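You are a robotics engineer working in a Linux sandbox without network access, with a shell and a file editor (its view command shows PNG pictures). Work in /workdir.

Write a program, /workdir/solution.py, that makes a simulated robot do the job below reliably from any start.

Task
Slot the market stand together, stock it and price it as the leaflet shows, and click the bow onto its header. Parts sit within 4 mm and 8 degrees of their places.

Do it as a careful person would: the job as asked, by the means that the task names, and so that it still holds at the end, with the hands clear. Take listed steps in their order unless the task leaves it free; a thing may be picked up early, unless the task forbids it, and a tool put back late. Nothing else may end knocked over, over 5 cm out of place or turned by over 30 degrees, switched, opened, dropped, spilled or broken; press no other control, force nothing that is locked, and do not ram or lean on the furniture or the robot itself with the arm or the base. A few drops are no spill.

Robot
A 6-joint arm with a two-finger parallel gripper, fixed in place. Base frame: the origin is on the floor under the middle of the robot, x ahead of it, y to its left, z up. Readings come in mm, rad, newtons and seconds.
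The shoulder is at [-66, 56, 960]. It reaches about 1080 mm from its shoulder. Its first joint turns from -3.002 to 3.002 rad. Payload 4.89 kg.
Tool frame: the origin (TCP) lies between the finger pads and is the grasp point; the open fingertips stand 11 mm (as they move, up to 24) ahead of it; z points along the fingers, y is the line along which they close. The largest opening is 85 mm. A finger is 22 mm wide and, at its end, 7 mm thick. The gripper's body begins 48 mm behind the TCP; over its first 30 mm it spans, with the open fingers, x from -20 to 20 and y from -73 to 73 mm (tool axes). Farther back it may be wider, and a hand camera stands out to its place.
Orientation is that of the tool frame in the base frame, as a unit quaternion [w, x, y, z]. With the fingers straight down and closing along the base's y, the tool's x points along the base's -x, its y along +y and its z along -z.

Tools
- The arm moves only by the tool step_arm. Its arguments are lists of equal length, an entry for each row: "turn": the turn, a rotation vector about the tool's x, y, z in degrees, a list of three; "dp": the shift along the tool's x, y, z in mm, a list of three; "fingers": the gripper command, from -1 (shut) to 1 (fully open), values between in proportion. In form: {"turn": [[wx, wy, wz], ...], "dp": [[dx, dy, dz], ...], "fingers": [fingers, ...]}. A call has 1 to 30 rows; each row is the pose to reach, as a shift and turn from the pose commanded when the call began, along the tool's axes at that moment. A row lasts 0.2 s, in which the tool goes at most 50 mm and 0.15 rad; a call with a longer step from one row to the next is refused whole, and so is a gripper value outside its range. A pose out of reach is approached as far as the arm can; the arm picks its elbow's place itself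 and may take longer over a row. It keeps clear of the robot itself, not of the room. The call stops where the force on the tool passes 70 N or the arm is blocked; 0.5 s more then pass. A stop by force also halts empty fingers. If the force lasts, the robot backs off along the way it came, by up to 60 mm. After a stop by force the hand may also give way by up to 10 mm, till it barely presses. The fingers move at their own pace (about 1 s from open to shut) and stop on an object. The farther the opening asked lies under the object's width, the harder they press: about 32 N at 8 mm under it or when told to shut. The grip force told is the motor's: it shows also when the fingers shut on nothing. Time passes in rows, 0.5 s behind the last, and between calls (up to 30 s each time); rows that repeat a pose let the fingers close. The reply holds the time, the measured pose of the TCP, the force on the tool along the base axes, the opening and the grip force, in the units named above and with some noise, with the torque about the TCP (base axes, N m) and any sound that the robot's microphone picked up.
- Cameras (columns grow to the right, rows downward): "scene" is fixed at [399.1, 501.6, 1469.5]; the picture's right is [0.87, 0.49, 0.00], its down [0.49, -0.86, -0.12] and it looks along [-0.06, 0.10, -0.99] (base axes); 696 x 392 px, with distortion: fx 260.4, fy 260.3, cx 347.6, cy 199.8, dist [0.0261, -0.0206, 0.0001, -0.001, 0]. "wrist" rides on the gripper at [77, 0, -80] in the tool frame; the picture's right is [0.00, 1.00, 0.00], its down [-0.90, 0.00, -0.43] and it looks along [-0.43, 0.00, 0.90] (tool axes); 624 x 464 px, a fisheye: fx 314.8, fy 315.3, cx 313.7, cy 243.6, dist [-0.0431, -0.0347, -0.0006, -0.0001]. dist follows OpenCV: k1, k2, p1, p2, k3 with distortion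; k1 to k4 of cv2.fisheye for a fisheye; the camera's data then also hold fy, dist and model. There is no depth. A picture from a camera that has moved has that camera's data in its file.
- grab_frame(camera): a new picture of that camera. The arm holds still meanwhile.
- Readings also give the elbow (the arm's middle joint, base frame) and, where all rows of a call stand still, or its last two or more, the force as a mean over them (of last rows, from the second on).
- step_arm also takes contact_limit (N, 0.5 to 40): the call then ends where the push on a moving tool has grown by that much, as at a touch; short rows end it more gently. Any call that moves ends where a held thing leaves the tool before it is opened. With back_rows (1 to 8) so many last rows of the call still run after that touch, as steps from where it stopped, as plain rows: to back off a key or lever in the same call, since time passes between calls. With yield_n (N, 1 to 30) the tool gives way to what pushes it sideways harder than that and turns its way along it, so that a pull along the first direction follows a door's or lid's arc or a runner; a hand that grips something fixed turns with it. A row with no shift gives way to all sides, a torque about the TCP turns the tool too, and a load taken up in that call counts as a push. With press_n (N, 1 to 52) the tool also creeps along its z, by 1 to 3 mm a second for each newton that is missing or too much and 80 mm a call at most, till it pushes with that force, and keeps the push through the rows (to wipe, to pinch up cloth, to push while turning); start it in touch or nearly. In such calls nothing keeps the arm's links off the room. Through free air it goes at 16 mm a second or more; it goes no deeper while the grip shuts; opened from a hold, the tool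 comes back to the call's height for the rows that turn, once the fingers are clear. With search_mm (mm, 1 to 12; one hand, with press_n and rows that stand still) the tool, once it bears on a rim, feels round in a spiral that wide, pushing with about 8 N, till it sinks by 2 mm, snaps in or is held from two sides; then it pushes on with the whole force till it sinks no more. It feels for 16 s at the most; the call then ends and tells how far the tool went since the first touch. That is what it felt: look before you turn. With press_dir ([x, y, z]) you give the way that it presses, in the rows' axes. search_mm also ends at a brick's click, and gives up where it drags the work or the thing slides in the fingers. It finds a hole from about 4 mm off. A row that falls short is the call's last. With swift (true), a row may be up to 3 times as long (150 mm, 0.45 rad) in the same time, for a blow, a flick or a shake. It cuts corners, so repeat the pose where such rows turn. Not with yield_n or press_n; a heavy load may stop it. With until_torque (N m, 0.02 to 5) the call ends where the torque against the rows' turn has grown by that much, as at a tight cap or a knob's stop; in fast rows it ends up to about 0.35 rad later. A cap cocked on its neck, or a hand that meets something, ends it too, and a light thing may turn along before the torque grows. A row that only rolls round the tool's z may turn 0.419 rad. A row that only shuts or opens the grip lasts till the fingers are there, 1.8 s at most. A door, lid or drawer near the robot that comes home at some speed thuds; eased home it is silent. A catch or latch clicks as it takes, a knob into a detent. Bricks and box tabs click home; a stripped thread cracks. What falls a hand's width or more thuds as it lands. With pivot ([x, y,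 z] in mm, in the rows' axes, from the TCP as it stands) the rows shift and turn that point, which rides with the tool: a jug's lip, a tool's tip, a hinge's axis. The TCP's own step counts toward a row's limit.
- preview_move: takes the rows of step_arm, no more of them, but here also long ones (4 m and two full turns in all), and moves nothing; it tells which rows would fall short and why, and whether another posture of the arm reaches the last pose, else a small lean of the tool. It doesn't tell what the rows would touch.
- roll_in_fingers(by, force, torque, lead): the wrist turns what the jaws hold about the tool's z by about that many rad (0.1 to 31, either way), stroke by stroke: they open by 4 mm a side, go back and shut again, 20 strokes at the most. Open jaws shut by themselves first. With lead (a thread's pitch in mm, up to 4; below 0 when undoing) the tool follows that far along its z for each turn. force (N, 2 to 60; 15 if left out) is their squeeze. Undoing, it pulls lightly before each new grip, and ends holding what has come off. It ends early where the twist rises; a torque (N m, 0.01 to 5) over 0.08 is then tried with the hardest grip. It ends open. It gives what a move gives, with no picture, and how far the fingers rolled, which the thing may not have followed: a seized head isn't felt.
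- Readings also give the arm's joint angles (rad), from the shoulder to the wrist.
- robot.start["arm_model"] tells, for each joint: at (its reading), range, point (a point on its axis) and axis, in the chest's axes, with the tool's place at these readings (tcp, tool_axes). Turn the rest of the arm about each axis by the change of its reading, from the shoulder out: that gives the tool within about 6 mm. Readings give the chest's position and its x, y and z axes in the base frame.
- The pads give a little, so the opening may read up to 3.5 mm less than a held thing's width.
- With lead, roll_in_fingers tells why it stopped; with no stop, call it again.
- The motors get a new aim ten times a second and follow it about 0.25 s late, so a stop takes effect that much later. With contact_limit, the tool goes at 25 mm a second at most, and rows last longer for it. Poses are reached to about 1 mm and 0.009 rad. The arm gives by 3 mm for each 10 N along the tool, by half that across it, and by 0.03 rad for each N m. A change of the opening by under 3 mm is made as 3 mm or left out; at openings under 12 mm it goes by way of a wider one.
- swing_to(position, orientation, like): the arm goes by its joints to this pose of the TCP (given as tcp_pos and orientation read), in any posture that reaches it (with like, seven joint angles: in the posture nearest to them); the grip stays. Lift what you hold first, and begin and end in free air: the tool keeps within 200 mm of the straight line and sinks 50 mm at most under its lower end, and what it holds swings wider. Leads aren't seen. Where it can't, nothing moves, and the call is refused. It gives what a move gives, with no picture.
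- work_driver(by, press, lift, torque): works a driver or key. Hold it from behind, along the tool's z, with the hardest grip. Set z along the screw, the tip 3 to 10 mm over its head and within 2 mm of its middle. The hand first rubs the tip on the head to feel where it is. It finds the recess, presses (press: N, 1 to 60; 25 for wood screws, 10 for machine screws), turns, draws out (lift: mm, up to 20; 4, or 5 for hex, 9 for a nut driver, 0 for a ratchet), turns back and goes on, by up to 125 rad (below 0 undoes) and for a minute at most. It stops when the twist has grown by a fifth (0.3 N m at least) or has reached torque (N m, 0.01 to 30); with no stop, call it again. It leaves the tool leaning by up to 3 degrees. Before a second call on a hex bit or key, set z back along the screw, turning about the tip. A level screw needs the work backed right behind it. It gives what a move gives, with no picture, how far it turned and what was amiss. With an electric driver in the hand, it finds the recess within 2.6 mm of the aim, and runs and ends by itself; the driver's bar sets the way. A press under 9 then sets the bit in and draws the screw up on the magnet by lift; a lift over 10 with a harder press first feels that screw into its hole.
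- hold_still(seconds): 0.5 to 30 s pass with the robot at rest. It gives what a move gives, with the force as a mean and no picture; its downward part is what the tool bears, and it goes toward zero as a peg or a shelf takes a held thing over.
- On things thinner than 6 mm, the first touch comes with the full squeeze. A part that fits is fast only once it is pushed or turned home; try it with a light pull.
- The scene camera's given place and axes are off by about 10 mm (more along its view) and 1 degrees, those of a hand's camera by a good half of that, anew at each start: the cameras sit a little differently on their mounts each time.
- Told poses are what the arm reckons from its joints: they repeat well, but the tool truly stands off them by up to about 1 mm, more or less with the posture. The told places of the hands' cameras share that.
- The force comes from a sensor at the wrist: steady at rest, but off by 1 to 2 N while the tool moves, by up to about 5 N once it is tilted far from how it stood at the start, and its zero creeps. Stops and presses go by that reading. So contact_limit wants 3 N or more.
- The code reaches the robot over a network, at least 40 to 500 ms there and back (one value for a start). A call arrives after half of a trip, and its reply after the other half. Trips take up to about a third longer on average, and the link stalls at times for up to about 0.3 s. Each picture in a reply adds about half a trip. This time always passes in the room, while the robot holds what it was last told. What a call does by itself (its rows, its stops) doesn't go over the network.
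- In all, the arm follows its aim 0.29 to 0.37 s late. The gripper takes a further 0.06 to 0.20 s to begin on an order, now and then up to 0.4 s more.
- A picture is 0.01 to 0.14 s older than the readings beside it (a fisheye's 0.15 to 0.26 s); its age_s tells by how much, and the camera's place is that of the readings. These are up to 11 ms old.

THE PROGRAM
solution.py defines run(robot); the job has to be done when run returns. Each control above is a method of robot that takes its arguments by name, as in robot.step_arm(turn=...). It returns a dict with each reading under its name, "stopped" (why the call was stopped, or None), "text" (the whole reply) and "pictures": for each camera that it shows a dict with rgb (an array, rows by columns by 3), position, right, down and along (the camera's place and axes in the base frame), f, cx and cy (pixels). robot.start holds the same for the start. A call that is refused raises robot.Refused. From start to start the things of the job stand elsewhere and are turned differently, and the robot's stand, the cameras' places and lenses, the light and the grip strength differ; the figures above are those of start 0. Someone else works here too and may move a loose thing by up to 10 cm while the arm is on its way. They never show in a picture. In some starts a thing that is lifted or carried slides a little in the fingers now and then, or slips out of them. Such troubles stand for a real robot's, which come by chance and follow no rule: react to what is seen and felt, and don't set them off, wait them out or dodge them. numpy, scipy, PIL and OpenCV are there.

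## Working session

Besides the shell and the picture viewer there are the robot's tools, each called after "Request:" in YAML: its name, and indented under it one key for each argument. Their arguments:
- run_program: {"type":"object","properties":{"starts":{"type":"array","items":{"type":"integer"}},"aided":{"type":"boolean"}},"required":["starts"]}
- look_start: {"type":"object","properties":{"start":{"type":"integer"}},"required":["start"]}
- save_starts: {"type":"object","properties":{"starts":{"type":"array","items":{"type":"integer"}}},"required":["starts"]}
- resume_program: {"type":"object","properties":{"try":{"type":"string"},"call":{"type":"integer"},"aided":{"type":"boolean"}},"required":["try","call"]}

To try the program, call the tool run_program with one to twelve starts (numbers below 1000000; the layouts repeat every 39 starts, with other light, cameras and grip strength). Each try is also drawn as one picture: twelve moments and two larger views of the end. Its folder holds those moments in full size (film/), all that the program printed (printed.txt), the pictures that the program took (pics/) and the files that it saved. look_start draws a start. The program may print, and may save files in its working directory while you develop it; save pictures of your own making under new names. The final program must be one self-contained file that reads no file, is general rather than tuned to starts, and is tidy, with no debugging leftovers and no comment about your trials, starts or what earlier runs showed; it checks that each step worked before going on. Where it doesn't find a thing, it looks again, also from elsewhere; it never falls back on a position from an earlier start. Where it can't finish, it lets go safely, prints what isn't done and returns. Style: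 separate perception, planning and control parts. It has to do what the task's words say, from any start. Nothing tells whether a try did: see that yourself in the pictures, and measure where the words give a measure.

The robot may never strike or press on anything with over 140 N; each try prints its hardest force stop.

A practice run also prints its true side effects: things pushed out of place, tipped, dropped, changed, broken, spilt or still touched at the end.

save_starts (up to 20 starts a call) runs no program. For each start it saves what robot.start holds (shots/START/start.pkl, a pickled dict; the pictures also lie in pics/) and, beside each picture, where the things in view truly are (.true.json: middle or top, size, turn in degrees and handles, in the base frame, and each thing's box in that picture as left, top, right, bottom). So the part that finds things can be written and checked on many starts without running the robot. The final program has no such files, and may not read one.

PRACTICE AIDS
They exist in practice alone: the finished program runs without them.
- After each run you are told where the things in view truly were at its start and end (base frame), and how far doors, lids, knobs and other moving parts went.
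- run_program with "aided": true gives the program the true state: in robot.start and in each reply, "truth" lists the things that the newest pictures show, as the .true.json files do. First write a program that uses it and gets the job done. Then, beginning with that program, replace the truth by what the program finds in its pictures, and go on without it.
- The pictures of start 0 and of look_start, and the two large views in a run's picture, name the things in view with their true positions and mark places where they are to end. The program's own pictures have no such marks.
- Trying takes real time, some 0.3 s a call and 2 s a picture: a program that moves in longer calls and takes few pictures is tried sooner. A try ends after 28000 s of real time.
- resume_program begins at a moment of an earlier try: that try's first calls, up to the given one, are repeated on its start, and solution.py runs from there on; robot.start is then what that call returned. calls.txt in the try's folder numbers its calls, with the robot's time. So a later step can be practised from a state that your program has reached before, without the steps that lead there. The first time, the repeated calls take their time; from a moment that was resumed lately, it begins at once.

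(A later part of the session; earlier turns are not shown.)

View /tmp/061_wrist_ends.png

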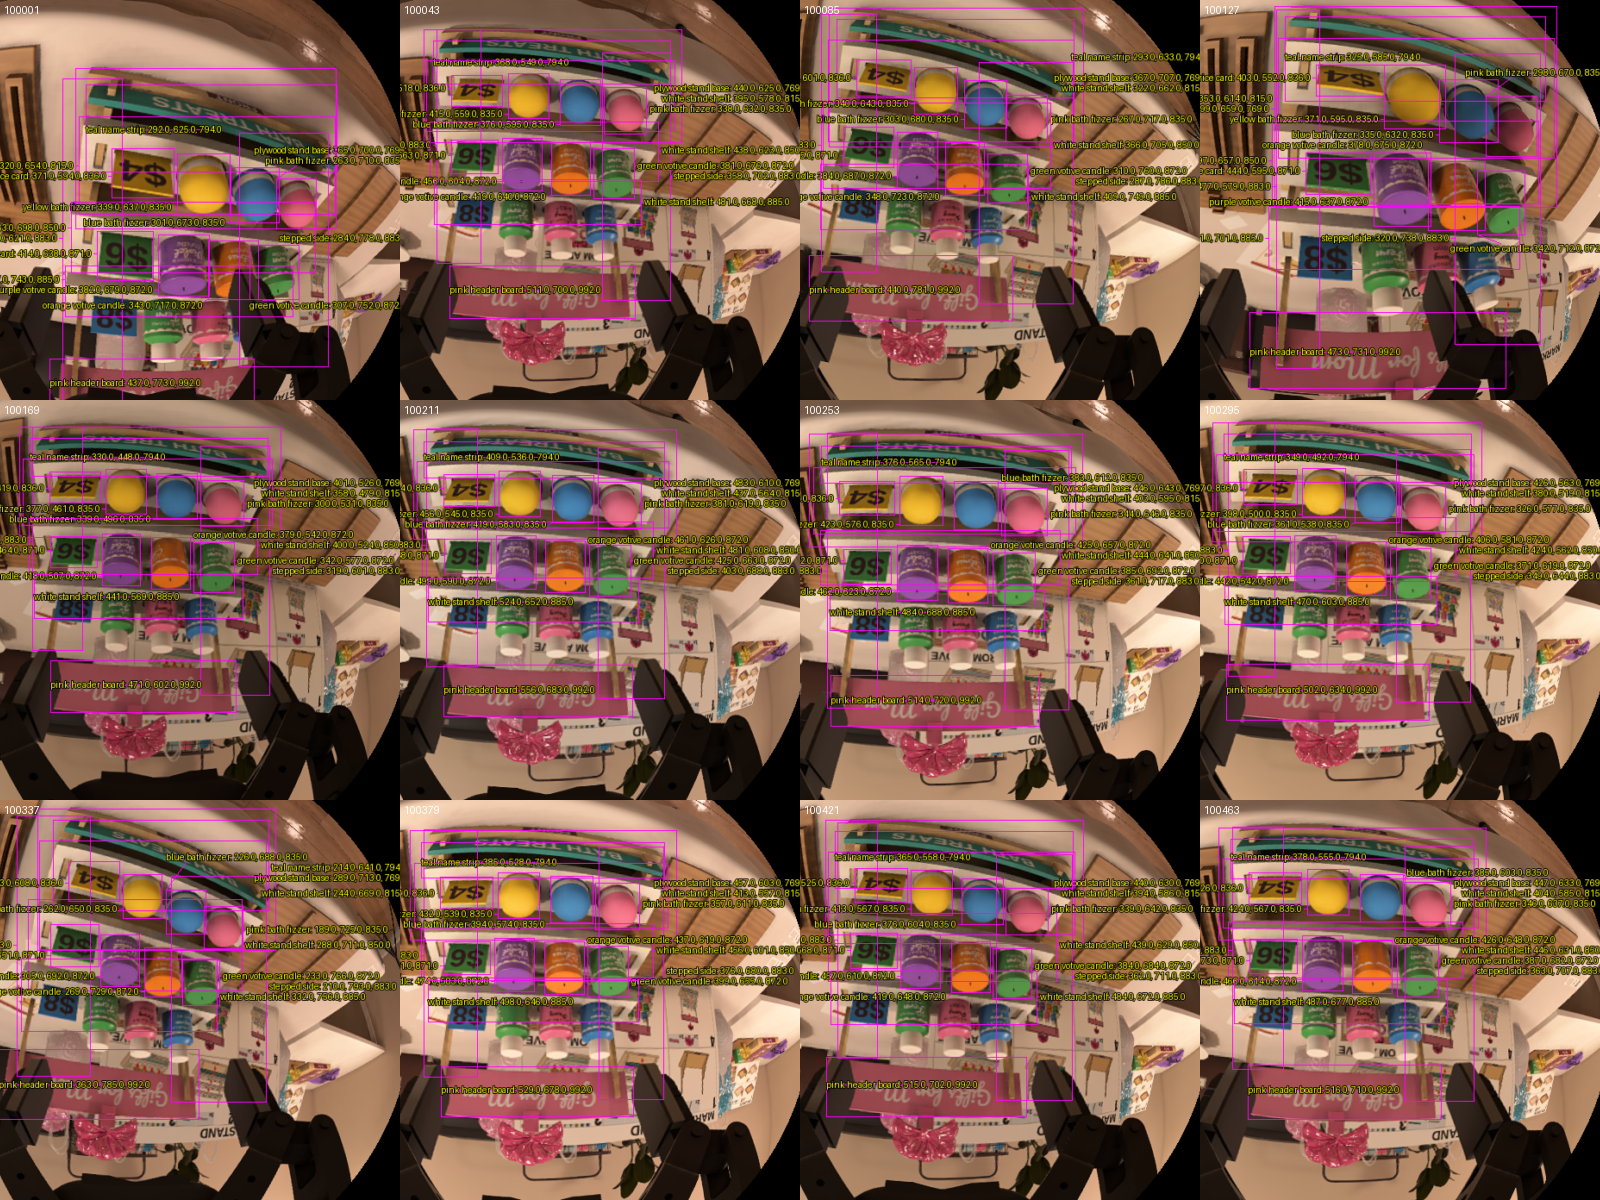

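View /tmp/061_scene_ends.png

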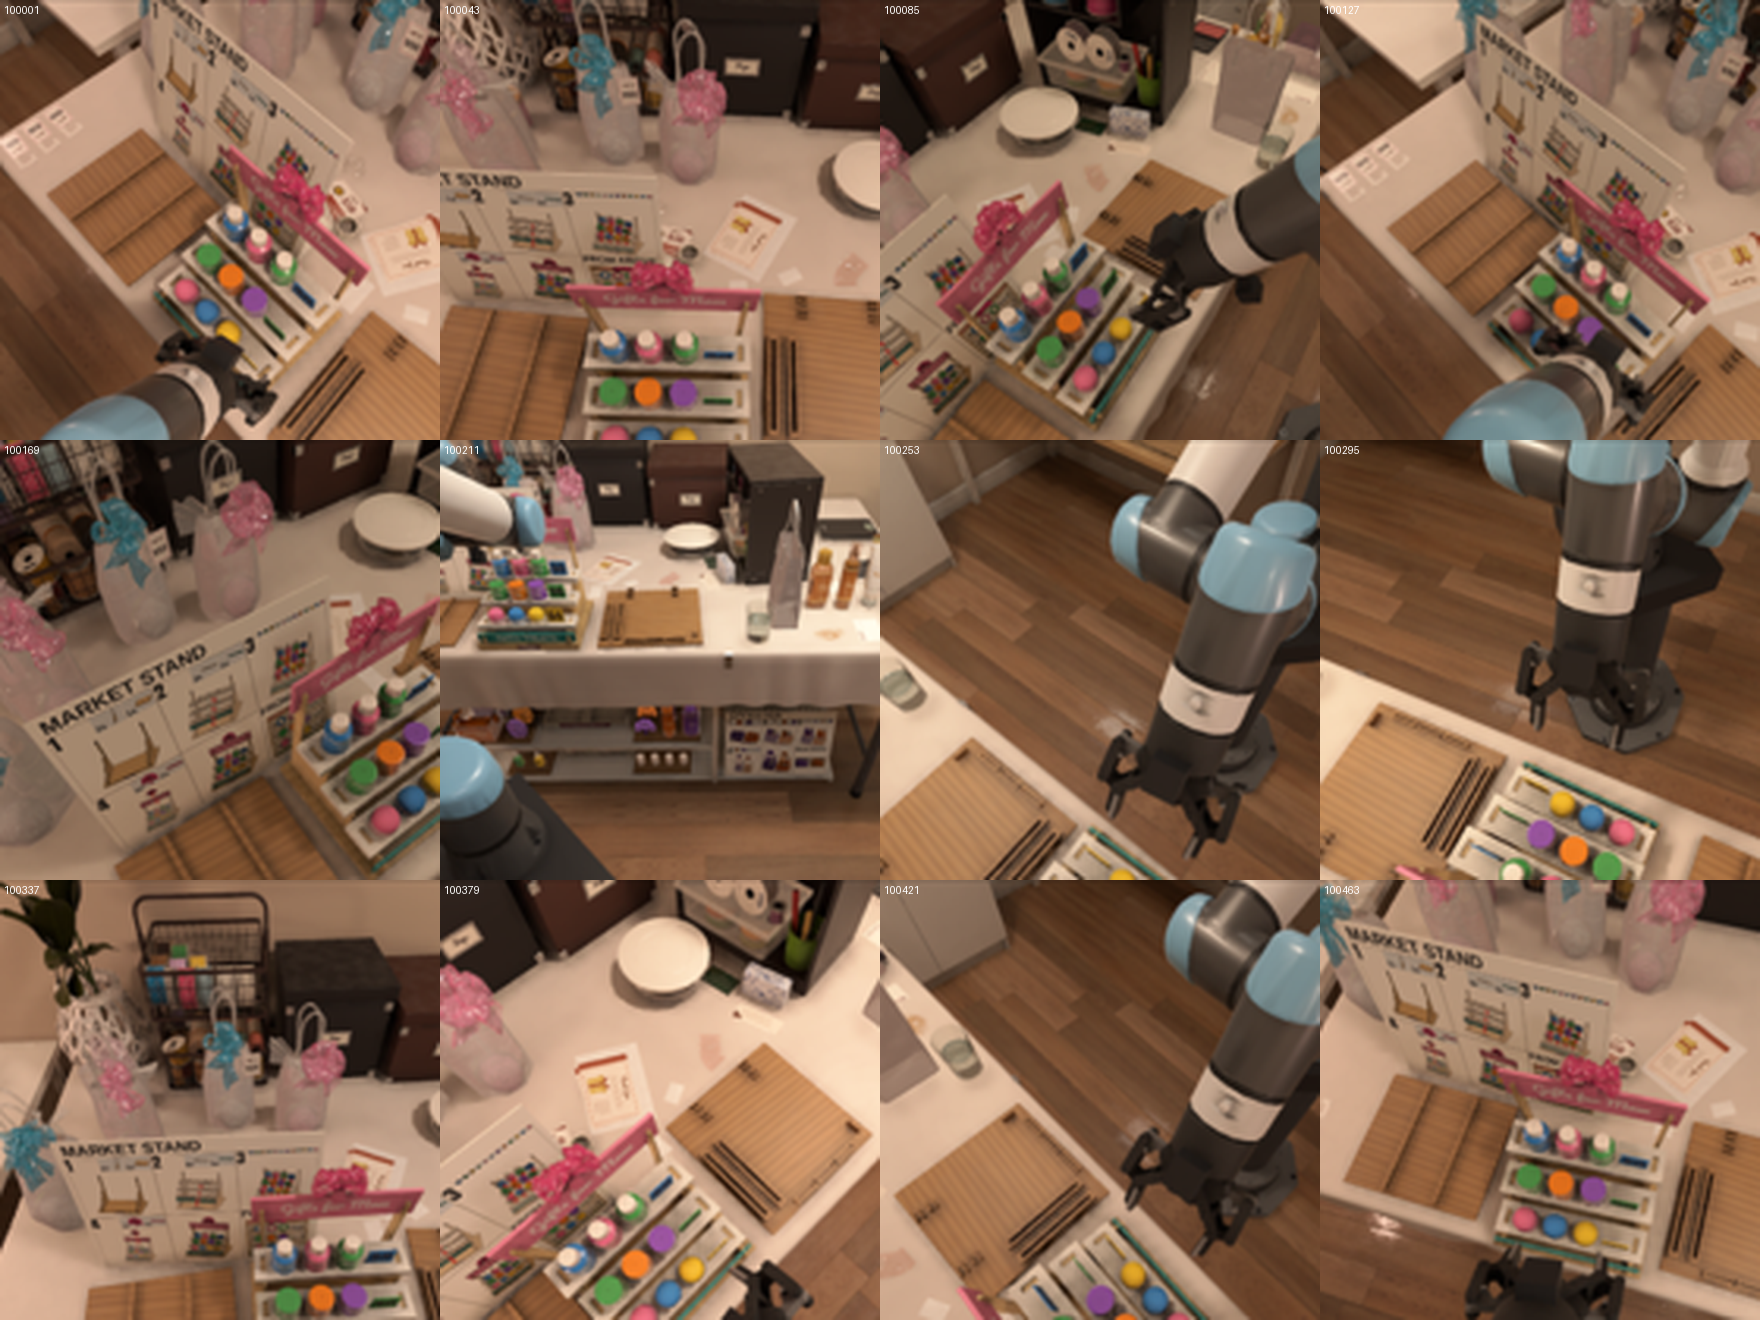

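```bash
cd /workdir && grep -v '#DEV' src/p6.py | sed -n 1,330p
```

```text
class Worker:
    """Looks, takes, carries and seats, keeping the scene up to date."""

    def __init__(self, robot):
        self.robot, self.arm, self.scene = robot, Arm(robot), Scene()
        self.held = self.grip = self.gripped = self.origin = self.tray_home = None
        self.tried, self.upset = [], False

    def terrain(self, *without):
        scene = self.scene
        return Terrain(scene.base, scene.tray, [t for t in scene.things if t is not self.held and t not in without])

    # ---- moving and looking ----

    def check_grip(self, stopped=None):
        """Keeps the held part's pose up to date; the fingertips draw it along as their opening changes."""
        part, width = self.held, self.arm.width
        if part is None:
            return
        fallen = "left the tool" in (stopped or "")
        if part.shape is LOTION and not fallen and self.gripped > 35 and 22 < width < 27:
            tips = apply(self.grip, tip_depth(width) * Z)
            self.grip, self.gripped = raised(self.grip, LOTION.cap + 8 - tips[2]), width
            part.pose = self.arm.pose @ inv(self.grip)
            raise Setback("it has slid down to its cap")
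        if fallen or width < self.gripped - 5 - HANDLING[part.shape].give:
            part.pose, self.held = self.arm.pose @ inv(self.grip), None
            self.scene.lose(part)
            self.upset = True
            raise Setback("it slipped out of the fingers")
        self.grip, self.gripped = self.grip @ shift(0, 0, tip_depth(self.gripped) - tip_depth(width)), width
        part.pose = self.arm.pose @ inv(self.grip)

    def go(self, poses, stride=30, **options):
        stopped = self.arm.follow(poses, stride, **options)
        self.check_grip(stopped)
        if stopped and "as much as was asked" not in stopped:
            raise Setback(stopped)
        return bool(stopped)

    def travel(self, goal, opening=85):
        """Goes over everything to a pose, with the fingers at the narrower of their two openings.

        A held part goes in short stages, after each of which it has to feel the same,
        and comes down at the end as gently as if it might touch.
        """
        arm, terrain = self.arm, self.terrain()
        load = apply(inv(self.grip), self.held.shape.skin) if self.held else None
        for sag in (14, 7, 0) if self.held else (0,):
            path = route(arm.aim, goal, terrain, min(arm.width, opening), load, sag)
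            if path is not None:
                break
        else:
            raise Setback("there is no free way")
        if self.held:
            self.go(path[:1], 14)
            for stage in np.array_split(path[:-1], 1 + len(path) // 4):
                before = arm.force
                self.go(stage, 24)
                if np.linalg.norm((arm.force - before)[:2]) > 3:
                    self.go(stage[::-1], 24)
                    raise Setback("it met something on the way")
            if self.go(path[-1:], 6, contact_limit=8):
                raise Setback("it met something on the way")
        else:
            change = 1 if opening < arm.width else -1
            self.go(path[:change], 45)
            if abs(opening - arm.opening) > 1:
                arm.set_fingers(opening)
            self.go(path[change:], 45)

    def look(self):
        self.arm.settle()
        self.check_grip()
        data = self.robot.grab_frame(camera="wrist")["pictures"]["wrist"]
        return Picture(data, self.scene.camera, self.arm.pose, self.arm.width)

    def look_at(self, views):
        """Pictures from those of the views (as viewpoint takes them) that the arm can take."""
        pictures = []
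        for view in views:
            pose = viewpoint(self.terrain(), *view)
            if pose is not None:
                with contextlib.suppress(Setback):
                    self.travel(pose)
                pictures.append(self.look())
        if not pictures:
            raise Setback("there is no place to look from")
        return pictures

    def overview(self, bearing):
        """Pictures from high above the table, on both sides of a bearing; and a frame on the table there."""
        spots = [apply(turn(Z, bearing + side), (750, 0, TABLE)) for side in (18, 0, -18)]
        pictures = []
        for spot in spots:
            pose = viewpoint(None, spot, 540, 0, 15)
            ends = np.linspace(*[np.r_[inv(facing(p[:3, 3]))[1, 3], yaw_of(facing(p[:3, 3])), p[2, 3], attitude(p)]
                                 for p in (self.arm.aim, pose)], 9)[1:]
            arc = np.array([apply(turn(Z, yaw), (0, -out, z)) for out, yaw, z in ends[:, :3]])
            self.go(attitude_poses(arc, ends[:, 3:]), 45)
            pictures.append(self.look())
        return pictures, facing(spots[1])

    def survey(self, aside):
        """Finds the kit, calibrates the camera on it, and finds its parts; the first views are turned so far aside."""
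        scene, watch = self.scene, self.robot.start["pictures"]["scene"]
        self.arm.opening = 85
        self.go([at_height(self.arm.aim, max(self.arm.aim[2, 3], 1150))])
        aimed = watch["position"] + watch["along"] * (TABLE - watch["position"][2]) / watch["along"][2]
        for further in (0, 35, -35, 70, -70):
            bearing = float(np.clip(yaw_of(facing(aimed)) + 90 + further, -120, 120))
            pictures, frame = self.overview(bearing + aside)
            if scene.find_base_and_tray(pictures, frame):
                break
        else:
            raise Setback("the base and the tray were not found")
        if abs(yaw_of(facing(scene.base.middle)) + 90 - bearing) > 12:
            pictures, frame = self.overview(yaw_of(facing(scene.base.middle)) + 90 + aside)
            scene.find_base_and_tray(pictures, frame)
        base, tray = scene.base.pose, scene.tray.pose
        on_tray = self.look_at([(apply(tray, (30, -10, 20)), 400, 0, 15), (apply(tray, (30, -30, 20)), 400, -60, 10),
                                (apply(tray, (30, -60, 20)), 330, 0, 30)])
        on_base = self.look_at([(apply(base, (0, 0, 18)), 380, -80, 5), (apply(base, (-40, -20, 18)), 290, 0, 15),
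                                (apply(base, (-40, -20, 18)), 340, 70, 5), (apply(base, (-150, 160, 50)), 380, 0, 50)])
        pictures += on_tray + on_base
        support = calibrate(scene.camera, pictures, [scene.base, scene.tray], scene.things)
        scene.find_shelves(pictures)
        shelves = [part for part in scene.loose(SHELF) if part.pose is not None]
        if not shelves:
            raise Setback("the shelves were not found")
        among = np.mean([shelf.middle for shelf in shelves], 0)
        on_shelves = self.look_at([(among, 330, 0, 15), (among, 330, 70, 10)])
        scene.find_shelves(on_base + on_shelves)
        shelves = [part for part in scene.loose(SHELF) if part.pose is not None]
        support = calibrate(scene.camera, on_tray + on_base + on_shelves, [scene.base] + shelves, scene.things)
        if support < 0.55:
            raise Setback("the camera could not be calibrated")
        balance_white(scene.camera, on_base + on_shelves, shelves, scene.things)
        scene.find_leaflet(pictures + on_shelves)
        if not scene.follow(scene.tray_load, on_tray, 90):
            raise Setback("the tray was not found")
        fit([scene.tray], on_tray, scene.things, (4, 4, 0, 0, 0, 2))
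        terrain = self.terrain(*scene.parts)
        for part in scene.loose(SIDE, HEADER, STRIP, CARD, BOW, CANDLE, FIZZER, LOTION):
            scene.search(part, on_tray + on_base * (part.shape is SIDE), terrain, scene.tray.middle, 260)
        for part in scene.parts:
            part.astray = part.pose is None
        self.tray_home = scene.tray.pose

    def find(self, part):
        """Looks for a part that isn't where it was expected: near there first, then all over the table."""
        scene, last = self.scene, part.pose
        near = scene.tray.middle if last is None else part.middle
        near[2] = self.terrain(part).height(near).clip(TABLE, TABLE + 120)
        across = [apply(scene.base.pose, (x, -30, 20)) for x in (-300, 0, 300)]
        for views, centre, reach in (([(near, 330, 0, 15), (near, 330, -50, 5), (near, 300, 50, 35)], near, 200),
                                     ([(spot, 420, 0, 25) for spot in across], across[1], 650),
                                     ([(spot, 380, 70, 0) for spot in across[::-1]], across[1], 650)):
            pictures = self.look_at(views)
            part.pose, part.astray = None, False
            tray = scene.tray.pose
            scene.follow(scene.tray_load, pictures, 30)
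            self.upset |= distance(tray, scene.tray.pose) > 4
            scene.audit(pictures)
            terrain = self.terrain(*(other for other in scene.loose(*PLAY) if other.shape.small))
            if scene.search(part, pictures, terrain, centre, reach, last):
                spot, span, found = part.middle, 220 if part.shape.small else 300, part.pose
                pictures = self.look_at([(spot, span, 0, 5), (spot, span, 0, 10, -35), (spot, span, 0, 45),
                                         (spot, span, 0, 10, 35)])
                if scene.search(part, pictures, terrain, spot, 60, found):
                    return

    def round_up(self, wanted=()):
        """Finds the parts that are astray, and those of the wanted ones that are missing or lie at a slant."""
        for part in [*wanted, *(part for part in self.scene.parts if part not in wanted)]:
            if part.astray or part in wanted and (part.pose is None or lean_of(part.pose) > 15):
                self.find(part)

    # ---- taking and putting ----

    def take(self, part, plan):
        """Brings the fingers round a part and shuts them on it."""
        arm, scene = self.arm, self.scene

        def grasp():
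            return part.pose @ leaning(plan.lean) @ plan.grip

        def over(height):
            return shift(height * way_out(part.pose @ plan.grip)) @ grasp()

        planned = grasp()
        self.tried.append(planned)
        rise = self.terrain().lift(planned, hand_points(int(plan.opening), plan.width), 8)
        rise = float(max(min(rise + 25 * abs(planned[2, 1]), 45), rise, 20))
        self.travel(over(rise), plan.opening)
        above = self.look()
        if not scene.confirm(part, [above]):
            scene.lose(part)
            raise Setback("it is not where it was seen")
        if distance(grasp(), planned) > 8 or scene.audit([above], part):
            raise Setback("things have been moved")
        self.go([over(rise - 3)])
        self.go([grasp()], 6, contact_limit=5)
        if distance(arm.pose, grasp()) > 4:
            self.back_out(part, rise, "the fingers met something")
        close, planned = self.look(), grasp()
        if not scene.confirm(part, [close], 0.6) or distance(grasp(), planned) > 4:
            self.back_out(part, rise, "it has been moved")
        scene.confirm(part, [above, close], 0.4)
        self.close_on(part, plan, rise)

    def close_on(self, part, plan, rise):
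        arm, give, grasp = self.arm, HANDLING[part.shape].give, part.pose @ leaning(plan.lean) @ plan.grip
        arm.opening = plan.width if give else 0
        arm.rows([grasp])
        arm.settle()
        if not max(plan.width - 5, 0.8) < arm.width < plan.width + 3 + give:
            arm.set_fingers(plan.opening)
            self.back_out(part, rise, "the fingers did not get it")
        off = inv(grasp) @ arm.pose
        self.grip = plan.grip @ twist(np.r_[off[:3, 3], rotation_between(np.eye(4), off)] * (1, 0, 1, 0, 1, 0))
        self.held, self.gripped, self.origin = part, arm.width, part.pose

    def drag_to_brink(self, card):
        """Drags a lying card under the fingertips till its foot overhangs the tray's edge; returns the frame there."""
        arm, scene, terrain = self.arm, self.scene, self.terrain(card)
        along = plan_brink(scene.tray, terrain)
        if along is None:
            raise Setback("it lies flat, and there is no way to take it")
        lying = turn(X, -90) @ turn(Z, 180 * (card.pose[2, 1] > 0)) @ shift(-CARD.middle)
        for attempt in range(7):
            edge = brink(scene.tray, along)
            start, goal = lying_frame(card), edge @ shift(0, CARD.middle[2] - 6, TRAY.solids[0, 5] + 1)
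            aside, short, _ = (inv(goal) @ start)[:3, 3]
            if attempt and abs(short) < 1 and abs(aside) < 8 and angle(start, goal) < 2.5:
                return edge @ shift(aside, 0, 0)
            way = plan_drag(start, goal, terrain)
            self.travel(raised(way[0], 14), 22)
            arm.settle()
            self.lower(raised(way[0], -3), 3)
            self.go([arm.aim] * 3 + [at_height(pose, arm.aim[2, 3]) for pose in way[1:]], 5, press_n=4)
            self.go([raised(arm.aim, 14)])
            self.travel(astride(edge, 1, 50, 48), 48)
            pictures, card.astray = [self.look()], True
            scene.confirm(scene.tray, pictures, 0.7)
            if not scene.search(card, pictures, terrain, goal[:3, 3], 60, goal @ lying):
                break
            card.pose = at_height(lying_frame(card), goal[2, 3]) @ lying
            if fit([card], pictures, scene.things, (2, 2, 0, 0, 0, 2)) < 0.55:
                break
        raise Setback("it does not follow the fingers")

    def tip_up(self, card, place):
        """Takes a card that lies on the tray by its faces; returns the plan to go on with.

        One fingertip presses its overhanging foot down beside the tray, which stands it up between the fingers.
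        """
        arm, edge = self.arm, self.drag_to_brink(card)
        standing = edge @ shift(0, -1.5, 0) @ turn(Z, 180 * (card.pose[2, 1] > 0))
        plan = plan_move(card, standing, goals_in(place), self.terrain(card), along=edge[:3, 1])
        if plan is None:
            raise Setback("it lies flat, and there is no way to take it")
        for out in (0.7, -0.5, 2):
            self.go([astride(edge, out, 15, 48)])
            arm.settle()
            self.go([astride(edge, out, 3, 48)], 1.5, contact_limit=5)
            if arm.pose[2, 3] < astride(edge, out, 4, 48)[2, 3]:
                break
            self.go([astride(edge, out, 15, 48)], 1.5)
            self.scene.confirm(card, [self.look()])
        else:
            self.back_out(card, 20, "it does not tip up")
        for opening in range(44, 27, -4):
            arm.rows([astride(edge, out, 3, opening)] * 2)
            arm.set_fingers(opening)
        self.go([astride(edge, out + 2, 3, 28), astride(edge, 12, 11, 28, 0)], 2)
        arm.set_fingers(14)
        card.pose, card.astray = standing, False
        self.go([standing @ plan.grip], 4)
        self.close_on(card, plan, 30)
        self.origin = self.scene.racks(CARD)[0]
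        return plan

    def back_out(self, part, rise, reason):
        self.scene.lose(part)
        self.go([shift(rise * way_out(self.arm.pose)) @ self.arm.pose])
        raise Setback(reason)

    def let_go(self, part):
        self.held = None
        self.arm.set_fingers(release_opening(self.arm.width + HANDLING[part.shape].give))
        self.arm.follow([shift(20 * way_out(self.arm.aim)) @ self.arm.aim], 10)

    def lower(self, goal, force):
        """Goes straight down till the push has grown by so much; returns the height left above the goal."""
        self.go([at_height(self.arm.aim, goal[2, 3] - 3 - 0.3 * force)], 4, contact_limit=force)
        return self.arm.pose[2, 3] - goal[2, 3]

    def put_back(self):
        """Returns the held part to where it was taken from; failing that, sets it down where it is."""
        part, goal = self.held, self.origin @ self.grip
        try:
            self.travel(raised(goal, HANDLING[part.shape].entry + 8))
            if self.lower(raised(goal, -10), 4) > 13:
                self.wiggle(goal, 3 * goal[:3, 1], 4)
        except Setback:
            if self.held:
                self.arm.follow([at_height(self.arm.aim, TABLE)], 4, contact_limit=4)
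        self.let_go(part)
        self.scene.lose(part)

    def wiggle(self, goal, way, force):
        """Presses down lightly while rocking to and fro; returns the height left above the goal."""
        centre = at_height(goal, self.arm.aim[2, 3])
        poses = [shift(share * way) @ centre for share in (0, 0.5, 1, 0.5, 0, -0.5, -1, -0.5, 0)]
        self.check_grip(self.arm.rows(poses, press_n=force, press_dir=(-self.arm.aim[2, :3]).tolist()))
        return self.arm.pose[2, 3] - goal[2, 3]

    def sight(self, place=None, wary=False):
        """Measures the held part, and what it goes onto, in one picture; while wary, both have to show clearly.

        A card shows only its edge, which tells nothing.
        """
        picture, scene, part = self.look(), self.scene, self.held
        least = wary * (0.4 if part.shape is BOW else 0.3 if part.shape.walls else 0)
        if part.shape is not CARD and scene.fit_in_hand(part, picture, self.arm.width) < least:
            raise Setback("it has shifted in the fingers")
        self.grip = inv(part.pose) @ self.arm.pose
        if place:
            if scene.track_stand([picture], 0.5) < 0.28 * wary:
```

```bash
cd /workdir && grep -v '#DEV' src/p6.py | sed -n 331,640p
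```

```text
                raise Setback("the stand is not where it was seen")
            for support in place.supports:
                scene.confirm(support.part, [picture], 0.25)

    def hover(self, goal, height):
        """Comes to rest over a goal, feeling its way there, and ends with a small step down."""
        if self.go([raised(goal, height + 1)], 6, contact_limit=6):
            self.go([raised(self.arm.aim, 6)], 6)
        self.arm.settle()
        self.go([raised(self.arm.aim, -1)])

    def seat(self, place, variant):
        """Feels the held part into its place and pushes it home."""
        handling = HANDLING[place.shape]
        across = [(0, 1.5), (0, -1.5)] + ([(3, 0), (-3, 0), (6, 0), (-6, 0)] if place.shape is CARD else
                                          [(1.5, 0), (-1.5, 0), (0, 3), (0, -3)])
        for attempt, (x, y) in enumerate([(0, 0), (0, 0), *across]):
            if attempt % 3 == 1:
                self.sight(place)
            goal = place.pose @ shift(x, y, 0) @ variant @ self.grip
            self.hover(goal, handling.entry + 4)
            left = self.lower(goal, 4)
            if left < -3.5:
                raise Setback("there is nothing under it")
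            for way in (place.pose[:3, 1], place.pose[:3, 0]):
                if left > handling.home:
                    left = self.wiggle(goal, 2.5 * way, 4)
            if left < handling.home + 4.5:
                left = self.lower(goal, handling.push - 4)
            if left < handling.home + 0.4 * attempt:
                return
            self.go([raised(self.arm.aim, max(handling.entry - left, 0) + 6)], 10)
        raise Setback("it does not go into its place")

    def click(self, place, variant):
        """Probes for the header's edge with the bow's clip, and pushes till the clip snaps.

        A picture tells least along its line of sight, so a clip that touches early is taken to be farther along that.
        """
        arm, handling, snaps = self.arm, HANDLING[BOW], self.arm.snaps
        for attempt, y in enumerate((0, 0, 0, 1.3, -1.3, 2.6, -2.6, 3.9, -3.9, 5.2, -5.2)):
            if attempt % 3 == 2:
                self.sight(place, True)
            goal = place.pose @ shift(0, y, 0) @ variant @ self.grip
            self.hover(goal, handling.entry + 4)
            left = self.lower(goal, 3)
            sight = unit((self.held.pose - arm.pose @ CAMERA_IN_TOOL)[:3, 3])
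            if left > handling.entry + 1.5 and sight[2] < -0.4:
                self.grip = inv(shift(sight * (handling.entry - left) / sight[2]) @ self.held.pose) @ arm.pose
            elif handling.home < left < handling.entry - 1:
                left = self.wiggle(goal, 2 * place.pose[:3, 1], 4)
            x = tip = 0
            for change in (0, 0, 1, -1, 2, -2) if left < handling.entry - 2 else ():
                if arm.snaps == snaps:
                    x, tip = (x, 10 * change) if left > 4.5 else (1.5 * change, tip)
                    spot = place.pose @ shift(x, y, 3) @ turn(X, tip) @ shift(0, 0, -3) @ variant @ self.grip
                    self.go([raised(arm.aim, 2), raised(spot, left + 2)], 4)
                    left = max(self.lower(spot, handling.push), 1)
            if arm.snaps > snaps:
                return
            self.go([raised(arm.aim, max(handling.entry - left, 0) + 6)], 10)
        raise Setback("it does not click on")

    def slide(self, handle, group, way):
        """Slides a group of things over the table by one of them."""
        plan = plan_move(handle, handle.pose, [(handle.pose, 0)], self.terrain(handle), self.tried)
        if plan is None:
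            raise Setback("there is no way to take it")
        self.take(handle, plan)
        start, poses, self.held = self.arm.pose, [thing.pose for thing in group], None
        self.arm.follow([shift(way) @ start], 4, contact_limit=25)
        for thing, pose in zip(group, poses):
            thing.pose = shift((self.arm.pose - start)[:3, 3] * (1, 1, 0)) @ pose
        self.let_go(handle)
        spot = group[0].middle
        pictures = self.look_at([(spot, 330, 0, 15), (spot, 330, -60, 10)])
        for scale in (4, 1):
            support = fit(group, pictures, self.scene.things, scale * np.array((1.5, 1.5, 0, 0, 0, 0.5)))
        if support < 0.25 and not self.scene.follow(group, pictures, 60):
            raise Setback("it is not where it was slid to")

    def set_aside(self, part):
        """Takes a part that lies in the way to a free spot."""
        self.round_up([part])
        plan = part.pose is not None and plan_regrip(part, None, self.scene, self.terrain(part), self.tried)
        if not plan:
            raise Setback(f"the {part.name} is in the way")
        self.take(part, plan)
        self.deliver(part, plan, None, True)

    def bring_within_reach(self, place):
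        """Before a place is filled, pulls the stand by a shelf or the tray by a card holder, if a board needs that."""
        scene, by_stand = self.scene, place.shape is SHELF
        wanted = next(other for other in scene.places if other.shape is (HEADER if by_stand else place.shape))
        boards, shelves = scene.loose(wanted.shape), [part for part in scene.stand if part.shape is SHELF]
        self.round_up(boards)
        if not boards or boards[0].pose is None or lean_of(boards[0].pose) > 15:
            return
        terrain = Terrain(scene.base, scene.tray, [scene.leaflet])
        stand, tray = plan_pulls(boards[0], wanted, terrain, (0, 20, 40) if by_stand and shelves else (0,))
        if stand:
            self.slide(shelves[0], scene.stand, -stand * scene.base.pose[:3, 1])
        elif not by_stand and tray:
            for part in scene.before_tray(tray):
                self.persist(lambda _: self.set_aside(part), 2)
            self.slide(scene.tray, scene.tray_load, -tray * scene.tray.pose[:3, 1])

    def return_tray(self):
        way = (self.tray_home - self.scene.tray.pose)[:3, 3]
        if np.linalg.norm(way) > 30:
            self.round_up()
            self.slide(self.scene.tray, self.scene.tray_load, way)

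    def deliver(self, part, plan, place, wary):
        """Puts the part just taken at the plan's goal, which is in a place or (with None) on a free spot."""
        entry, variant = HANDLING[part.shape].entry, place and inv(place.pose) @ plan.goal
        closing = self.arm.aim[:3, 1]
        self.go([shift(16 * unit(1.1 * Z - closing[2] * closing)) @ self.arm.aim], 6)
        self.sight()
        if part.shape.walls and distance(self.grip, plan.grip) > 11:
            raise Setback("it has slid in the fingers")
        over = raised(plan.goal @ self.grip, entry + 18)
        self.travel(over if posture(over)[0] > 4 else raised(over, -10))
        self.sight(place, wary)
        if place is None:
            self.lower(plan.goal @ self.grip, 4)
        elif part.shape is BOW:
            self.click(place, variant)
        else:
            self.seat(place, variant)
        self.let_go(part)
        part.pose = place.pose @ variant if place else plan.goal

    def inspect(self, part, place):
        """Whether a part sits in its place, as seen from the front or, if that leaves a doubt, from more sides."""
        span = 200 if part.shape.small else 300
        scene, expected, pictures = self.scene, part.pose, []
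        for views in ([(0, 40)], [(-60, 15), (50, 30)]):
            part.pose = expected
            pictures += self.look_at([(part.middle, span, *view) for view in views])
            scene.track_stand(pictures)
            misfit = scene.misfit(part, place, pictures)
            if misfit is not None and (misfit < 1 or part.shape is BOW):
                part.pose = expected
                scene.confirm(part, pictures, 0.4)
                scene.audit(pictures, part)
                return True
        if misfit is None:
            scene.lose(part)
        return False

    def straighten(self, card, place):
        """Stands a card that leans in its slot upright, by closing the fingers round its top."""
        arm, lean = self.arm, rotation_between(place.pose, card.pose)[0]
        pose, opening = plan_straighten(place.pose @ shift(0, 0.8 * np.sign(lean), 0), self.terrain(card))
        if pose is None:
            raise Setback("it leans, and there is no way to take it")
        card.pose = place.pose
        self.travel(shift(25 * way_out(pose)) @ pose, 30)
        if not self.go([pose], 6, contact_limit=5):
            arm.settle()
            arm.set_fingers(14)
            arm.set_fingers(opening)
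            self.let_go(card)

    def choose(self, place, parts):
        """The part to move next, its plan, and the place that this fills, unless it is only set down for a new grip."""
        goals = goals_in(place)
        moves = [(plan_move(part, part.pose, goals, self.terrain(part), self.tried), part, place) for part in parts]
        for part in parts if place.shape is BOW or place.shape not in RACKS else ():
            if all(plan is None or plan.cost > 9 for plan, *_ in moves):
                moves.append((plan_regrip(part, goals, self.scene, self.terrain(part), self.tried), part, None))
        moves = [move for move in moves if move[0]]
        if not moves:
            raise Setback("there is no way to take it")
        return min(moves, key=lambda move: move[0].cost)

    def try_to_fill(self, place, wary):
        scene = self.scene
        parts = [part for part in scene.loose(place.shape) if part.colour == place.colour]
        self.round_up(parts)
        if self.upset:
            self.review()
        parts = [part for part in parts if part.pose is not None]
        if not parts:
            raise Setback("it was not found")
        for part in parts:
            if part.shape is not BOW and distance(part.pose, place.pose) < 3:
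                if part.shape is CARD:
                    self.straighten(part, place)
                if self.inspect(part, place):
                    place.part = part
                    return
        part, target = parts[0], place
        if part.shape is CARD and lean_of(part.pose) > 60 and part in scene.tray_load:
            plan = self.tip_up(part, place)
        else:
            plan, part, target = self.choose(place, parts)
            self.take(part, plan)
        self.deliver(part, plan, target, wary)
        if target and self.inspect(part, place):
            place.part = part

    def persist(self, step, tries, done=lambda: True):
        """Repeats a step, given the number of the try, till it is done; returns why it isn't, else None."""
        reasons = []
        for attempt in range(tries):
            try:
                step(attempt)
                if done():
                    return None
                reasons.append("it does not sit right")
            except Setback as setback:
                reasons.append(str(setback))
                if self.held:
                    self.upset = True
                    self.put_back()
            if sum(reason.endswith(("not found", "no way to take it")) for reason in reasons) > 1:
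                break
        return reasons[-1]

    def fill(self, place):
        """Gets a fitting part into a place; returns why that failed, else None."""
        self.tried = []
        if place.shape in (STRIP, HEADER) or place.name == "middle shelf":
            self.persist(lambda _: self.bring_within_reach(place), 2)
        return self.persist(lambda attempt: self.try_to_fill(place, attempt < 2), 8, lambda: place.part)

    def review(self):
        """Looks the stand over from three sides, and inspects the parts on top that seem to have been upset."""
        scene, spot = self.scene, apply(self.scene.base.pose, (0, 0, 110))
        pictures = self.look_at([(spot, 300, -50, 20), (spot, 300, 40, 30), (spot, 300, 0, 50)])
        self.upset = not scene.follow(scene.stand, pictures, 120)
        if self.upset:
            raise Setback("the stand was not found")
        scene.track_stand(pictures, 2)
        bearing = [support for place in scene.places if place.part for support in place.supports]
        for place in scene.places:
            if place.part and place not in bearing:
                part, expected = place.part, place.part.pose
                misfit, part.pose = scene.misfit(part, place, pictures), expected
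                if (misfit is None or misfit > 0.9) and not self.inspect(part, place):
                    scene.lose(part)
        self.round_up()

    def build(self):
        """Fills the places in the leaflet's order, unless too many fail; returns what is left undone, and why."""
        places, undone = self.scene.places, {}
        for _ in range(3):
            for _ in range(2 * len(places)):
                place = next((p for p in places if p.part is None and p.name not in undone), None)
                if place is None or len(undone) > 2:
                    break
                reason = self.fill(place) if all(s.part for s in place.supports) else "what it rests on is missing"
                if reason:
                    undone[place.name] = reason
            self.persist(lambda _: self.review(), 2)
            if undone or all(place.part for place in places):
                break
        self.persist(lambda _: self.return_tray(), 3)
        return {place.name: undone.get(place.name, "the work was broken off") for place in places if place.part is None}


def run(robot):
    worker = Worker(robot)
    reason = worker.persist(lambda attempt: worker.survey(-10 * attempt), 3)
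    undone = {"the whole stand": reason} if reason else worker.build()
    for name, reason in undone.items():
        print(f"Not done: {name}, as {reason}.")
```

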